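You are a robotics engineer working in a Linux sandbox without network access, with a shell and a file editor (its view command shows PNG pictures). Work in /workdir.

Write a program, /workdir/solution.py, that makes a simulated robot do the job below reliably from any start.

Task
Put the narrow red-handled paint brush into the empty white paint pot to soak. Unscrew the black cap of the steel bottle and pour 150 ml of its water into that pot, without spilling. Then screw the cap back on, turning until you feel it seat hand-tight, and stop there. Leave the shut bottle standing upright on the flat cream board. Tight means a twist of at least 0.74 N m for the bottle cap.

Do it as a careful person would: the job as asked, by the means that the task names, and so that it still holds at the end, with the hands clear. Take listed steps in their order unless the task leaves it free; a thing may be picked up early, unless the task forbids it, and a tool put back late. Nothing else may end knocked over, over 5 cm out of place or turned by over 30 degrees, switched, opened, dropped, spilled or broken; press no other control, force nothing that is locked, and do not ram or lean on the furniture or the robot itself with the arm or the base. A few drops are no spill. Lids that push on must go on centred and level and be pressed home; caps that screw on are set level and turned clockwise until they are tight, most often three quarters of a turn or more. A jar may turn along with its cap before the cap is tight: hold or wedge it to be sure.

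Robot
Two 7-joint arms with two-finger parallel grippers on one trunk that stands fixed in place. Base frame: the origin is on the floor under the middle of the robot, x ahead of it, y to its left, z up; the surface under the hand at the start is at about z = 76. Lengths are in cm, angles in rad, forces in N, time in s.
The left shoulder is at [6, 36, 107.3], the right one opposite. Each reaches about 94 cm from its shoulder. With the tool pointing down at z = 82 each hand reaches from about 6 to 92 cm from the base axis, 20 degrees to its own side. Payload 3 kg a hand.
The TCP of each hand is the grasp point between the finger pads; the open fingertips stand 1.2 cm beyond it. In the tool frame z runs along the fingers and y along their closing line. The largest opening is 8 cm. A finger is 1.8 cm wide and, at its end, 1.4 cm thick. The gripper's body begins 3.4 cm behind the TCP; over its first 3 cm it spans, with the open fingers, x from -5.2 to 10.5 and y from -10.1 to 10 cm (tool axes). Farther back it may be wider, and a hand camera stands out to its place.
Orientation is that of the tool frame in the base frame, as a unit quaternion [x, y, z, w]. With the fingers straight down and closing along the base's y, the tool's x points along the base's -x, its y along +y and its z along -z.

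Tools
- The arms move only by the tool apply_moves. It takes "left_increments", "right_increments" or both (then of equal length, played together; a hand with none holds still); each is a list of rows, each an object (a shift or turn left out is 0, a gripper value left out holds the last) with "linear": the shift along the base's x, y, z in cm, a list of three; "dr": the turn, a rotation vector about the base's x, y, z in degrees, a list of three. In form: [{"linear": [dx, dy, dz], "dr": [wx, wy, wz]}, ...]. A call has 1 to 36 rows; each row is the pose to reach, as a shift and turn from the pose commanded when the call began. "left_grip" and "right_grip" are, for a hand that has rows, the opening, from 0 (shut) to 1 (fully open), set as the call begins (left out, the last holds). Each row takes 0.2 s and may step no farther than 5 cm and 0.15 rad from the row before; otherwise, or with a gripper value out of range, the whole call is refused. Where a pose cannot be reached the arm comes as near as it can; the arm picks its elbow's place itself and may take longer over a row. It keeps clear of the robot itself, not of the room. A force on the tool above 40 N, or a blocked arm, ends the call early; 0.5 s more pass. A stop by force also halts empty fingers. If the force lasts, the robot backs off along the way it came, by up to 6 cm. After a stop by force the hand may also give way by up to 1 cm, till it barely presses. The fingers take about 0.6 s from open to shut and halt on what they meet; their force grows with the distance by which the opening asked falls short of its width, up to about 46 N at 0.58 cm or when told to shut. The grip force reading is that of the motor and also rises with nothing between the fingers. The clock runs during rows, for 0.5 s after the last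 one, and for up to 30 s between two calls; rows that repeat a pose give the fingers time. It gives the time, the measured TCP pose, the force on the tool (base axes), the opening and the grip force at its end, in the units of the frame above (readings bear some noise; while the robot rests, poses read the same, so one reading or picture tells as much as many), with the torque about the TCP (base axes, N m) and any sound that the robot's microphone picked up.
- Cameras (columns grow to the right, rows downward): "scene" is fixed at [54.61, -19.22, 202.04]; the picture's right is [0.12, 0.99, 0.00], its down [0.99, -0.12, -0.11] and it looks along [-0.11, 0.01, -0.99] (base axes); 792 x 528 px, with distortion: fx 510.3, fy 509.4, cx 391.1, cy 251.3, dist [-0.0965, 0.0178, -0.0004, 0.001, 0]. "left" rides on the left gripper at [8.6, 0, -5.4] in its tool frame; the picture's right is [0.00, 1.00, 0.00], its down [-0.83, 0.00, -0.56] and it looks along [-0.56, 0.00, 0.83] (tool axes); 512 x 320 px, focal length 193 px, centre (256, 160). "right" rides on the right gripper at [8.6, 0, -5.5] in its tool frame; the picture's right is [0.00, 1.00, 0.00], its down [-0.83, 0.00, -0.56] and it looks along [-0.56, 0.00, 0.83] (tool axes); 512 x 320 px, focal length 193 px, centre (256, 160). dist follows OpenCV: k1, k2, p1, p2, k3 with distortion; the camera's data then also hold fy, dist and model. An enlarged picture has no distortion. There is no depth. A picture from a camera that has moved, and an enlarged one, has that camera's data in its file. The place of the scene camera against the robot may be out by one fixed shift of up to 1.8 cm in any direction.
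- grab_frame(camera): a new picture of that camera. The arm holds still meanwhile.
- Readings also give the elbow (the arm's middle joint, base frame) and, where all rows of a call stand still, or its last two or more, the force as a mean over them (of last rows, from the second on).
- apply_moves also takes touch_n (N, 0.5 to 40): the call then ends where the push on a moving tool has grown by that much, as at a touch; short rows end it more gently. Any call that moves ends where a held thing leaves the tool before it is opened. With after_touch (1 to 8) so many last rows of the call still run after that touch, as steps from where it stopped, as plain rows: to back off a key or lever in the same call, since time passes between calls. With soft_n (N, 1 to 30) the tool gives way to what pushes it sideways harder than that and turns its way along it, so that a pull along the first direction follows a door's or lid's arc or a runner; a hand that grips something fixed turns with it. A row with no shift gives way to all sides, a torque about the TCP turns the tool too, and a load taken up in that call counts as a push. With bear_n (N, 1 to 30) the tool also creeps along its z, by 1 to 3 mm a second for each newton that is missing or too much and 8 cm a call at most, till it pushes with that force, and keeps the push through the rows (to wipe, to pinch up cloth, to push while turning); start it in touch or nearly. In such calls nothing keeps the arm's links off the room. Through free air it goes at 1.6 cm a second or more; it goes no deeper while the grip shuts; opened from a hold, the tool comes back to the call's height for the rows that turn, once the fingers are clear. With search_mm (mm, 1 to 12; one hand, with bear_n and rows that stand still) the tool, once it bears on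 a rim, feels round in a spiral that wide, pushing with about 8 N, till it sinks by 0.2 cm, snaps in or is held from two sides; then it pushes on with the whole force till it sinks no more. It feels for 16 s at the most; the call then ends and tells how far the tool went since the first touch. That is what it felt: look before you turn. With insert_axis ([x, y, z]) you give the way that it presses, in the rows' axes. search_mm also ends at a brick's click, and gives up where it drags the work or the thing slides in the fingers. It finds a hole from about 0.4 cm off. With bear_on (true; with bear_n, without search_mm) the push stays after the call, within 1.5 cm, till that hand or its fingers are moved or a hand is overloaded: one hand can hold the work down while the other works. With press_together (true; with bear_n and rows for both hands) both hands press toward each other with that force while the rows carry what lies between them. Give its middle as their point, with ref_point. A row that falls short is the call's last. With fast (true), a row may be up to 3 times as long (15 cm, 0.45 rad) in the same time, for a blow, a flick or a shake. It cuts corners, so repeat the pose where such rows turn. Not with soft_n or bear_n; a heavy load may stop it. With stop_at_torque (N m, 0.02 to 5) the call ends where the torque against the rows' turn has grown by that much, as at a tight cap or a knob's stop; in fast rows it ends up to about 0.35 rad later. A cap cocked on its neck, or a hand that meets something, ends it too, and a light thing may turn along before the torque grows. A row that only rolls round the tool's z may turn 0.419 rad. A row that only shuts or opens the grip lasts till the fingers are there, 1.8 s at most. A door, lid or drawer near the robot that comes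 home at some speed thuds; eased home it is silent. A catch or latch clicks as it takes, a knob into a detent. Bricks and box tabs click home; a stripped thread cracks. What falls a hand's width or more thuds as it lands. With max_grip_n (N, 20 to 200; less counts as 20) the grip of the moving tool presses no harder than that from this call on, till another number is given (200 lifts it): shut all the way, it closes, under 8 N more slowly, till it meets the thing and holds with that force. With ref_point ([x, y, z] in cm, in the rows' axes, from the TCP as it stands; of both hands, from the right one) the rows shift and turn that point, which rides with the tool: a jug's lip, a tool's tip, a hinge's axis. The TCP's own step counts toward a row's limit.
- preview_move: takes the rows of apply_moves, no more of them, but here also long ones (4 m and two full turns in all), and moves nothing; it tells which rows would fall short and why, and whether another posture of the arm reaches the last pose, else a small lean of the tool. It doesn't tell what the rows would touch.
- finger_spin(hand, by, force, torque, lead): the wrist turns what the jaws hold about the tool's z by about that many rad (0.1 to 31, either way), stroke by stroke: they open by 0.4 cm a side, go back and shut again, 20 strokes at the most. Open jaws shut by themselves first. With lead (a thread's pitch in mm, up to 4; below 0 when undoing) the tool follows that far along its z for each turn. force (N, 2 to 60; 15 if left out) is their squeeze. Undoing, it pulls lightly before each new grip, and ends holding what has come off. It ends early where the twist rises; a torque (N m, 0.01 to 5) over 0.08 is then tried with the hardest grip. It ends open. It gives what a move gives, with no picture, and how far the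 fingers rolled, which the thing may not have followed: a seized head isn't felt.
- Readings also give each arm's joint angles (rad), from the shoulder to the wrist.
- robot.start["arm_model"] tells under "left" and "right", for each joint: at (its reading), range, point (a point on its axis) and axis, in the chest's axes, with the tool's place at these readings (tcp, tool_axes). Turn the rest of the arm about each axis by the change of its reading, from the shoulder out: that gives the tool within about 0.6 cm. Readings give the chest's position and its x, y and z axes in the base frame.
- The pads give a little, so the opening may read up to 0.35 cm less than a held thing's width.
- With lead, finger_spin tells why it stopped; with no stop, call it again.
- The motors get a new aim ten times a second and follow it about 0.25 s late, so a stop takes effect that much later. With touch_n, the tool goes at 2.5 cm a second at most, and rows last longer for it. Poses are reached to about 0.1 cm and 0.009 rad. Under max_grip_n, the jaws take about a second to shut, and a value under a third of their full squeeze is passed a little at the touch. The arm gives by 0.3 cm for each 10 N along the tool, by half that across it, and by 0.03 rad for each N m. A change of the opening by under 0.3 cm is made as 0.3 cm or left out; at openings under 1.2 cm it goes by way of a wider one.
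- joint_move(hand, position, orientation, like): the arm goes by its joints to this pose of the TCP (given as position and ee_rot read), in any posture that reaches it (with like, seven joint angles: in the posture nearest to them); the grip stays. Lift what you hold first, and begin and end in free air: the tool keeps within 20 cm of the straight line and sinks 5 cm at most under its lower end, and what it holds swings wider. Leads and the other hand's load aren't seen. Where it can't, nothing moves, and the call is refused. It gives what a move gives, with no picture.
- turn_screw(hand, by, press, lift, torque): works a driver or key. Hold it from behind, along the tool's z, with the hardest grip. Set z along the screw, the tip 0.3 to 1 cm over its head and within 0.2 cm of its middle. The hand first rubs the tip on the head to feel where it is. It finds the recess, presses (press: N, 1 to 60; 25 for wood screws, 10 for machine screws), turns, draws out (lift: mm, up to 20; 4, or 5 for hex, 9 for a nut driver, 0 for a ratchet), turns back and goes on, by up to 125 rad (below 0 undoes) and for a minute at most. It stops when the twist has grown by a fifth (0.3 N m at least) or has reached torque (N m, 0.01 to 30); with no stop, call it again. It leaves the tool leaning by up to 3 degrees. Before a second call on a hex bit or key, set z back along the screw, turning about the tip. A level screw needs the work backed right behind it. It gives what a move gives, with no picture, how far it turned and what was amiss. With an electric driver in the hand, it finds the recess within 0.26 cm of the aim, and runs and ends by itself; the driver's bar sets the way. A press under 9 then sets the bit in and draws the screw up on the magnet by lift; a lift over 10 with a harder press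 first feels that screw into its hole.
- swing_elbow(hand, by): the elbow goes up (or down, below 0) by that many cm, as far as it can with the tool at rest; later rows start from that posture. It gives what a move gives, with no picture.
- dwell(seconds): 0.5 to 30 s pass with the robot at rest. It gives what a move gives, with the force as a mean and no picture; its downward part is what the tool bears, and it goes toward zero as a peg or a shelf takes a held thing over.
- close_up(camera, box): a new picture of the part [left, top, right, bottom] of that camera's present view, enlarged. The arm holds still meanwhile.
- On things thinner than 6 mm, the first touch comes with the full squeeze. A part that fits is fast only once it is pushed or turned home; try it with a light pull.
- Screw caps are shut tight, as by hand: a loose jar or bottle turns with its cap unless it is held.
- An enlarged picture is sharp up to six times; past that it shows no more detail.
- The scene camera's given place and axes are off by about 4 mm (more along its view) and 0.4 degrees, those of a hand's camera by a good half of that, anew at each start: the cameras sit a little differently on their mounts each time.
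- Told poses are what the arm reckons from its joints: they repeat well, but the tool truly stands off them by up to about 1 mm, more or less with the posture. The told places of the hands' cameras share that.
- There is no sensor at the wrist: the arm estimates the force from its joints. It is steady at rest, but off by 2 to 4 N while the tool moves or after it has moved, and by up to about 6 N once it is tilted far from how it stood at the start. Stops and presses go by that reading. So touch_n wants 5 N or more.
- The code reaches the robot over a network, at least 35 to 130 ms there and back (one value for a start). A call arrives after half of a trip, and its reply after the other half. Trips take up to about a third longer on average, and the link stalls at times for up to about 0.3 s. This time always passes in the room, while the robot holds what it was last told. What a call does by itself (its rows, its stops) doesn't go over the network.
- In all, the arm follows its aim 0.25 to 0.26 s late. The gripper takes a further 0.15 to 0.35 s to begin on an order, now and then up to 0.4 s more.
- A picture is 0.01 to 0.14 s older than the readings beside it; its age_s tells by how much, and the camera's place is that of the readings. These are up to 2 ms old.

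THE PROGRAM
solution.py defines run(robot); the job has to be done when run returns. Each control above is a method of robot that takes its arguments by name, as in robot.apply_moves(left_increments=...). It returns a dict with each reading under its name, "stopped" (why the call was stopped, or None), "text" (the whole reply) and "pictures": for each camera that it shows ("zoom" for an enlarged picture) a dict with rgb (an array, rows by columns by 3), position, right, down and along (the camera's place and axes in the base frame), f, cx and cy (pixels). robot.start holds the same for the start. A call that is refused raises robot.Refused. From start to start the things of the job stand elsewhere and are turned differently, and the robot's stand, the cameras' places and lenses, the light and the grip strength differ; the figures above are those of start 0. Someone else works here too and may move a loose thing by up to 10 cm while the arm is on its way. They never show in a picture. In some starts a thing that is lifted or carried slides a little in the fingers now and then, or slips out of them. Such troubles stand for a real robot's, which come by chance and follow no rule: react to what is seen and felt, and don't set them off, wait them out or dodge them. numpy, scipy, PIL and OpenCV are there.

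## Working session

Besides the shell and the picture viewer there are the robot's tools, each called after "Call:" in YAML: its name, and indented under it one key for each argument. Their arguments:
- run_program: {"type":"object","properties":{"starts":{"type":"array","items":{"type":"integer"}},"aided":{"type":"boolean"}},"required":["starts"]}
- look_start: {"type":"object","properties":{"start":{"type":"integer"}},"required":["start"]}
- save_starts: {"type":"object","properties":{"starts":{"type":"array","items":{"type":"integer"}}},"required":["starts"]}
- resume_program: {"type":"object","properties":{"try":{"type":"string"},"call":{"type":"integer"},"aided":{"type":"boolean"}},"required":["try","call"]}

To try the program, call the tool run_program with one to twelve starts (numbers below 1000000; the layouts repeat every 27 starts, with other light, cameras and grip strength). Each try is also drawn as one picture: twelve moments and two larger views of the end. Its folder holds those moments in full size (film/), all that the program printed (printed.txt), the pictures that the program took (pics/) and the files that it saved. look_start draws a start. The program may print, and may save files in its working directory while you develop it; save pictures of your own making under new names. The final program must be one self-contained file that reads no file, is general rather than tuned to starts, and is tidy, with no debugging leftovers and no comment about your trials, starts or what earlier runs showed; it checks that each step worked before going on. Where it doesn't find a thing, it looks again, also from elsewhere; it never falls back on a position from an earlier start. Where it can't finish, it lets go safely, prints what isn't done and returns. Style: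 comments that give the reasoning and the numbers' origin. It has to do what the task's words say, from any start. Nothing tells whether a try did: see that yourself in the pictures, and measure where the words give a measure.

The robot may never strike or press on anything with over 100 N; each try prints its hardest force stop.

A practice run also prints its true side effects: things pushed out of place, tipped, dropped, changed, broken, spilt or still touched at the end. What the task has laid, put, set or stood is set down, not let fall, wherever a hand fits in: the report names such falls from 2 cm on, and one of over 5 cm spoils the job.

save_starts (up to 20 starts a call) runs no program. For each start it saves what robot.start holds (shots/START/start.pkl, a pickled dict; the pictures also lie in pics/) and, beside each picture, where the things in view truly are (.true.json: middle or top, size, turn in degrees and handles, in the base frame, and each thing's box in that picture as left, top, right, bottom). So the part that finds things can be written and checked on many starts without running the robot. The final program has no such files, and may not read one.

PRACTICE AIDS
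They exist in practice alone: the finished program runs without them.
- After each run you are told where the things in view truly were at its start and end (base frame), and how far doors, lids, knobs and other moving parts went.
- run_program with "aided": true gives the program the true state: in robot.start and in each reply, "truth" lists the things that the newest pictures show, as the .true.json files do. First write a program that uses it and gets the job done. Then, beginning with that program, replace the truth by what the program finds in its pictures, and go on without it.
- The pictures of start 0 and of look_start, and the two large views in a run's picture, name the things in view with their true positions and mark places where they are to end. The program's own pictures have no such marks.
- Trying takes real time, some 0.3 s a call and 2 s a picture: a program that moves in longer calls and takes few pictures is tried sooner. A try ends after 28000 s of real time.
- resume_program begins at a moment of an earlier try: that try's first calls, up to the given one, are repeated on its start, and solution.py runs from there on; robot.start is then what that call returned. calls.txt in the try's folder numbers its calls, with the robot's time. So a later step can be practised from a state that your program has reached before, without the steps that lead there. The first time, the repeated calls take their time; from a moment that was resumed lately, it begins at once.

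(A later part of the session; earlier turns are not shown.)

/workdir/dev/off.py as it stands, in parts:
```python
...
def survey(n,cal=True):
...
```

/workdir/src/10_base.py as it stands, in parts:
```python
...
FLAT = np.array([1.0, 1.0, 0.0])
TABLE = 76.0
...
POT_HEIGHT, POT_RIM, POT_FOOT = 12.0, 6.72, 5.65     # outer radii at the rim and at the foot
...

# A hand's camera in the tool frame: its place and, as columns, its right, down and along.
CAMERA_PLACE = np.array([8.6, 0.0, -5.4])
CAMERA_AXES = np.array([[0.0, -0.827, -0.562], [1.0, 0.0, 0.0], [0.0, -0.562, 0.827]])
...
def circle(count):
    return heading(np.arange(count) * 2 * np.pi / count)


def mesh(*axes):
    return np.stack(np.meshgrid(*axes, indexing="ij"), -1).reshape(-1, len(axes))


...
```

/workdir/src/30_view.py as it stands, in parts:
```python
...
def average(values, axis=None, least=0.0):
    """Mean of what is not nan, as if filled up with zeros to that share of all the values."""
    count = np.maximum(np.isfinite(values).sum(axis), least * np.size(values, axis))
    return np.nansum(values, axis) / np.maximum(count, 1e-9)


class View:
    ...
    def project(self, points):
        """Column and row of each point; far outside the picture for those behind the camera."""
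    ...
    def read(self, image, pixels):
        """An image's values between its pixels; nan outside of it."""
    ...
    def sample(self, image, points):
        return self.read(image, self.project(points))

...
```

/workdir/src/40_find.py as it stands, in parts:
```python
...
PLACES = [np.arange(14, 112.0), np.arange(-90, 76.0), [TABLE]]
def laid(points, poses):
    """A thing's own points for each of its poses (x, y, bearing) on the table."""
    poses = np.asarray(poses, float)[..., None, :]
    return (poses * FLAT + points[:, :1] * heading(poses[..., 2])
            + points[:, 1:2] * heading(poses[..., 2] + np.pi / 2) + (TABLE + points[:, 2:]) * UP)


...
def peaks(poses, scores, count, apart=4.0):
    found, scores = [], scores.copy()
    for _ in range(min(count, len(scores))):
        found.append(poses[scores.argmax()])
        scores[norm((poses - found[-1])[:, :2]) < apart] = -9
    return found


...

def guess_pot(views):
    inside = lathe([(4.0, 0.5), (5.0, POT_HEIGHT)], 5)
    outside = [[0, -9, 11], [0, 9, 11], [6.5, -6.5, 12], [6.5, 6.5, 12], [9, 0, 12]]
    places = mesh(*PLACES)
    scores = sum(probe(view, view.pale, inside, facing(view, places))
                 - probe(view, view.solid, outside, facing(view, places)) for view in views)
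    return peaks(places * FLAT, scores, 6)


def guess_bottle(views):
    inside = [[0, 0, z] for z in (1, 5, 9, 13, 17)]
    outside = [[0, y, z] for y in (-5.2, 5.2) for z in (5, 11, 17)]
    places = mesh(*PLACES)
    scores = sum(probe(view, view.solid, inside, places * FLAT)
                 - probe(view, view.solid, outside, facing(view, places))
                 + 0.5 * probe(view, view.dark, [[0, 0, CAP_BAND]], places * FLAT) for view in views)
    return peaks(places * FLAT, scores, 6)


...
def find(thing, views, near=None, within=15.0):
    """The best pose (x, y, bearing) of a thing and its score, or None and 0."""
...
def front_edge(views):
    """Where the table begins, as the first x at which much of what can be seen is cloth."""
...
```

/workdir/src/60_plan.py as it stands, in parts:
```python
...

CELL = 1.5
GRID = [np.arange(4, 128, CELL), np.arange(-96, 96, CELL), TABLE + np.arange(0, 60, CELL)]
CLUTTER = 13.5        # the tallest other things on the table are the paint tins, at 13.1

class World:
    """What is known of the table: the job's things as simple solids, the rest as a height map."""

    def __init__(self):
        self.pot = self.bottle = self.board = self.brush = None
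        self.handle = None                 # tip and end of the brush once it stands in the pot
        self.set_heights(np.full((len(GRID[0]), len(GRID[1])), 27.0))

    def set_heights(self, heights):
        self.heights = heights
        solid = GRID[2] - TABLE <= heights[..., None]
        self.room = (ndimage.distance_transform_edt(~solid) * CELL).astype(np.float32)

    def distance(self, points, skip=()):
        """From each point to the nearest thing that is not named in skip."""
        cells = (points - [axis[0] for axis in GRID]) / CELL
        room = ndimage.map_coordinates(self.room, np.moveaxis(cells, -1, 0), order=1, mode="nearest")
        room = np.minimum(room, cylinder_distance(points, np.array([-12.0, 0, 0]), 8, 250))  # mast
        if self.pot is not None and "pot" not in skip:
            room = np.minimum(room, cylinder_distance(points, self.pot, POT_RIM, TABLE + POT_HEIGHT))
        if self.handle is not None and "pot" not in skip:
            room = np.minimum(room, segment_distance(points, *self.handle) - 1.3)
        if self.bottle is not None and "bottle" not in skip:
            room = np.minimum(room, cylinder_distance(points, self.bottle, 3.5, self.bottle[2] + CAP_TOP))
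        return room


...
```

View /workdir/dev/v.png

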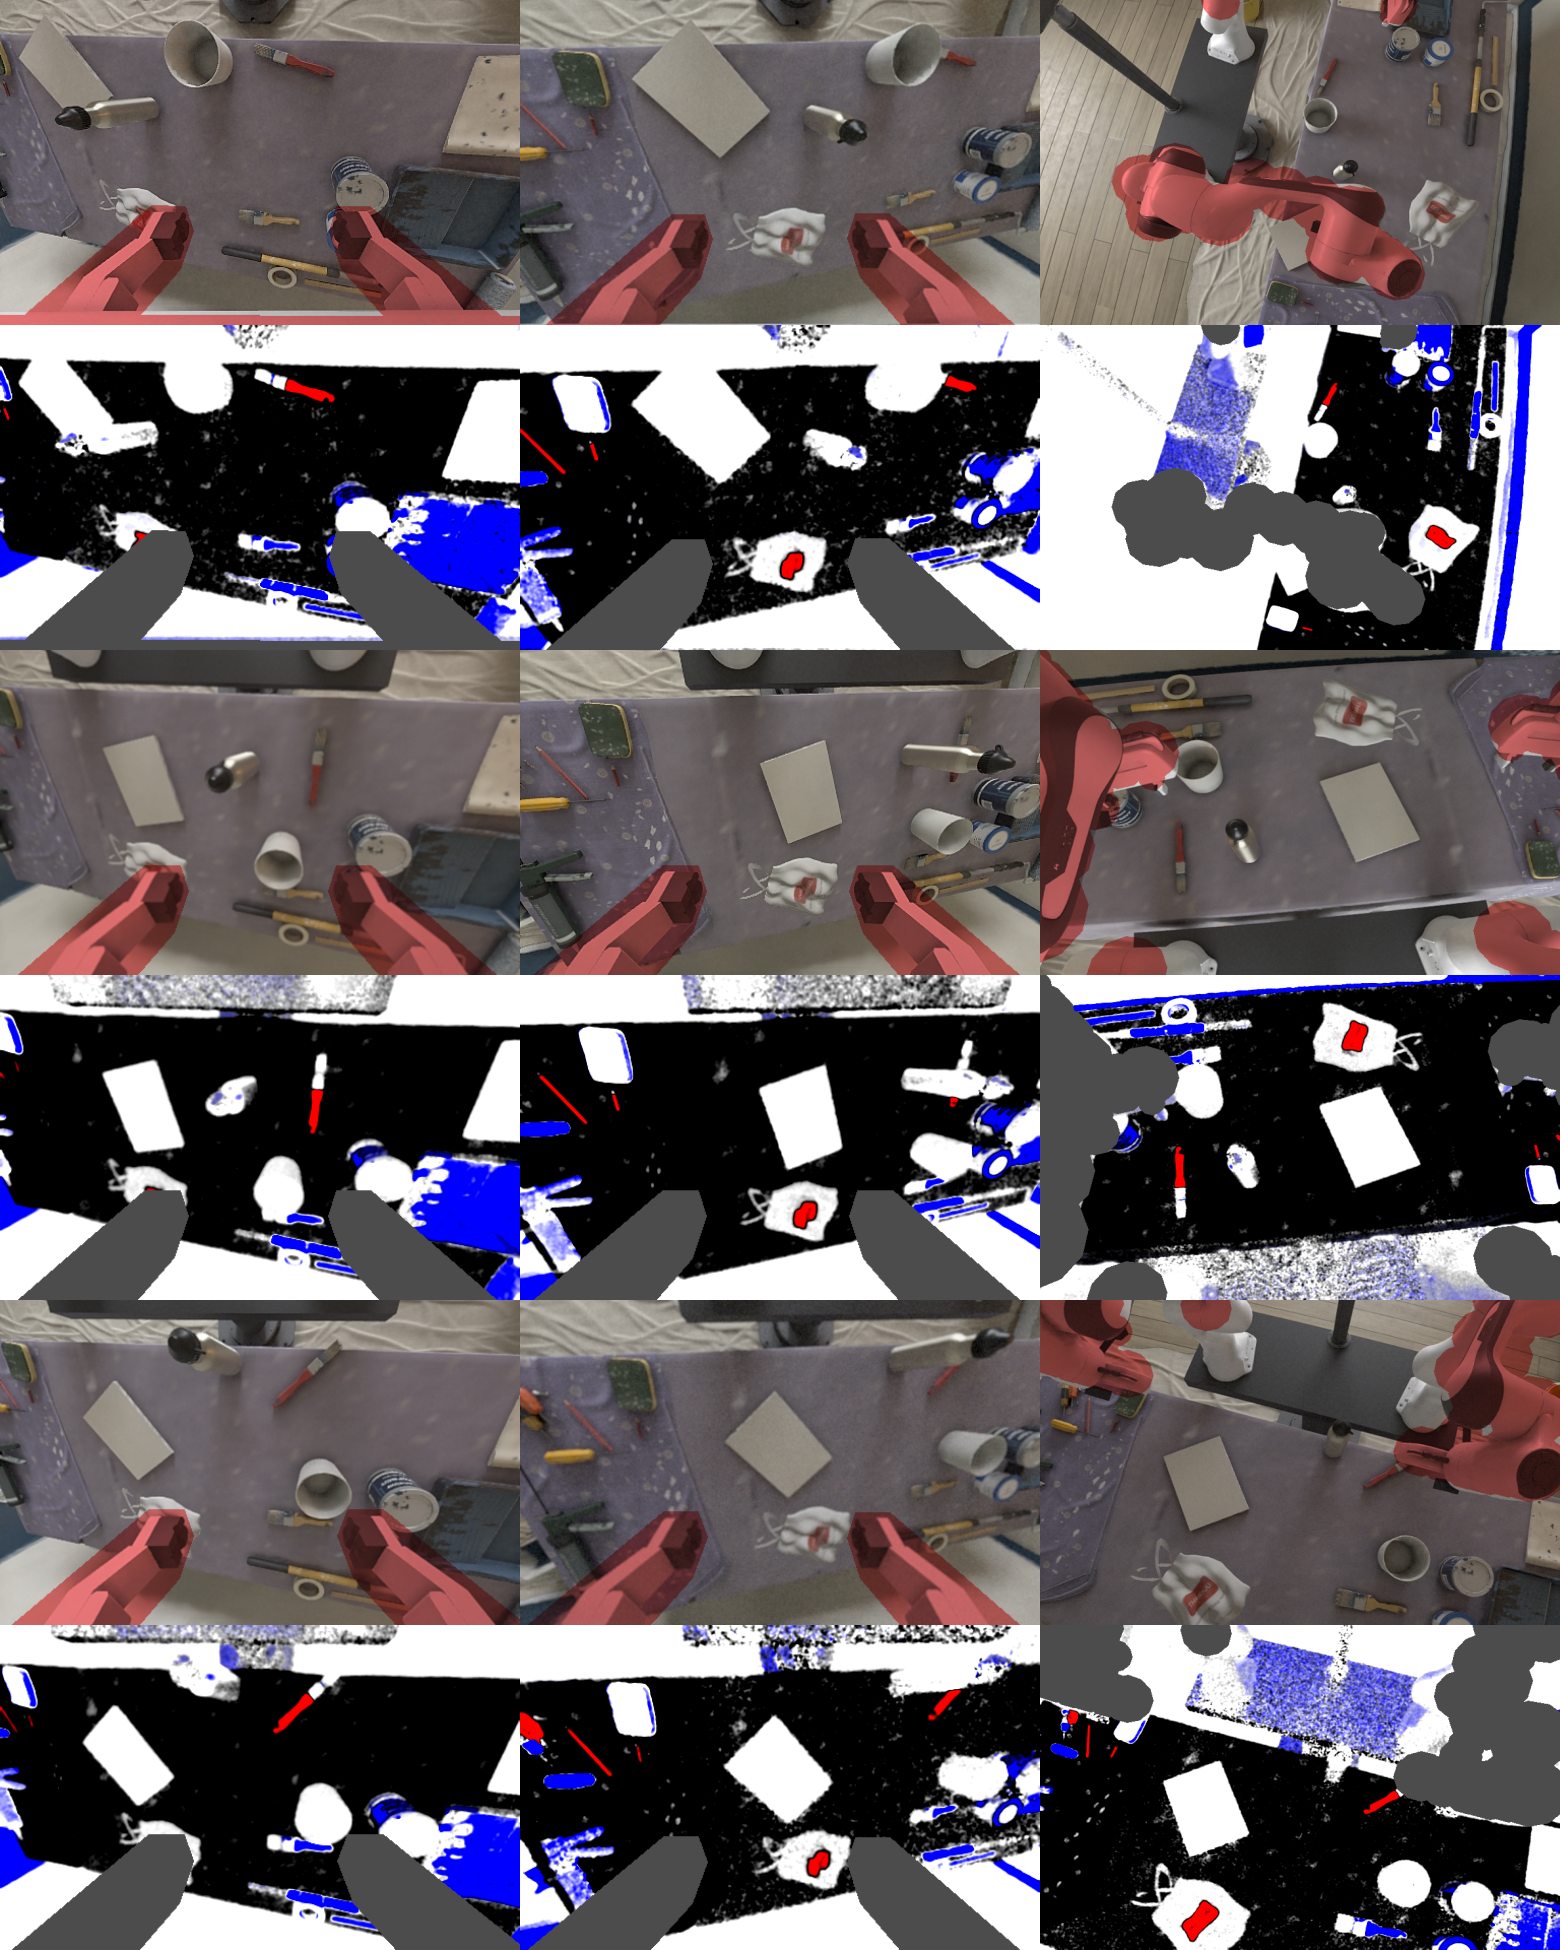

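```bash
cd /workdir; python3 - <<'E'
s=open('src/40_find.py').read()
old=s[s.index('def guess_pot'):s.index('def guess_bottle')]
new='''def guess_pot(views):
    """Cast onto the table, foot and rim are circles; the outline runs on whichever reaches farther."""
    places, ways, scores = mesh(*PLACES), circle(10), 0
    for view in views:
        spread = (view.eye[2] - TABLE) / (view.eye[2] - TABLE - POT_HEIGHT)
        lean = ((spread - 1) * (places - view.eye) * FLAT)[:, None]
        rim = (lean * ways).sum(2, keepdims=True) + spread * POT_RIM > POT_FOOT
        outline = places[:, None] + np.where(rim, lean + spread * POT_RIM * ways, POT_FOOT * ways)
        scores += average(view.sample(view.pale, outline - 1.5 * ways)
                          - view.sample(view.pale, outline + 1.5 * ways), 1, least=0.5)
    return peaks(places * FLAT, scores, 5)


'''
s=s.replace(old,new)
s+='''def clutter_heights(views, flat):
    """How high anything can be on each cell of the planner's grid. A point is empty if some
    camera sees cloth behind it, or one of the flat outlines given."""
    levels = GRID[2][GRID[2] <= TABLE + CLUTTER]
    points = mesh(GRID[0], GRID[1], levels + 0.3)
    empty = np.zeros(len(points), bool)
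    for view in views:
        # Paint spots on the cloth are dropped, gaps in the tin's dark print are closed.
        solid = (np.nan_to_num(np.fmax(view.solid, view.dark), nan=1) > 0.5).astype(np.uint8)
        solid = cv2.morphologyEx(solid, cv2.MORPH_CLOSE, np.ones((3, 3)))
        for body in flat:
            cv2.fillConvexPoly(solid, cv2.convexHull(np.round(view.project(body)).astype(np.int32)), 0)
        solid = cv2.morphologyEx(solid | view.hidden, cv2.MORPH_OPEN, np.ones((5, 5)))
        empty |= view.sample(solid.astype(np.float32), points) < 0.5
    full = ~empty.reshape(len(GRID[0]), len(GRID[1]), -1)
    return (full * (levels - TABLE + CELL)).max(2).clip(0, CLUTTER)


'''
open('src/40_find.py','w').write(s)
s=open('src/60_plan.py').read()
old=s[s.index('CELL = 1.5'):s.index('class World')]
s=s.replace(old,'')
open('src/60_plan.py','w').write(s)
s=open('src/10_base.py').read()
s=s.replace('''
# A hand's camera in the tool''','''CLUTTER = 13.5                                       # the tallest other things: paint tins, 13.1

# The planner's grid over the table.
CELL = 1.5
GRID = [np.arange(4, 128, CELL), np.arange(-96, 96, CELL), TABLE + np.arange(0, 60, CELL)]

# A hand's camera in the tool''')
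open('src/10_base.py','w').write(s)
E
cat > /tmp/a.py <<'E'
exec(open('/workdir/dev/off.py').read())
from PIL import Image
ims=[]
for n in (0,2,4,12,18,21,24,19,16):
    r,L,R,views,T=survey(n)
    p,s=find('pot',views); print(n,p-T['pot'],s)
    B=mesh([-11,11],[-15,15],[0,1.2])
    H=clutter_heights(views,[laid(B,T['board']),laid(mesh([-11.5,11.5],[-2,2],[0,1.5]),T['brush'])])
    H[GRID[0]<front_edge(views)+3]=0
    im=cv2.applyColorMap((H/13.5*255).astype('u1'),cv2.COLORMAP_VIRIDIS)[...,::-1].copy()
    im=cv2.resize(im,None,fx=4,fy=4,interpolation=cv2.INTER_NEAREST)
    for k in T: cv2.putText(im,k[:3],(int((T[k][1]+96)/1.5*4),int((T[k][0]-4)/1.5*4)),0,.4,(255,0,0))
    ims.append(im)
Image.fromarray(np.vstack([np.hstack(ims[i:i+3]) for i in (0,3,6)])).save('dev/v.png')
E
python3 /tmp/a.py
```

```text
0 [-0.14 -0.35 -0.91] 0.8547627343071831
2 [-0.22 -0.17 -0.07] 0.8732854631212023
4 [-0.26  0.16 -0.31] 0.8273222605387369
12 [-0.29 -0.21  1.64] 0.7948357899983725
18 [ 0.26 -0.18 -3.  ] 0.672632556491428
21 [-0.19 -0.23  0.56] 0.7399573432074653
24 [-0.23 -0.24  0.82] 0.7890080916013754
19 [-0.06 -0.54 -1.27] 0.8640408409966363
16 [ 0.09 -0.28  2.81] 0.8550245073106554
```

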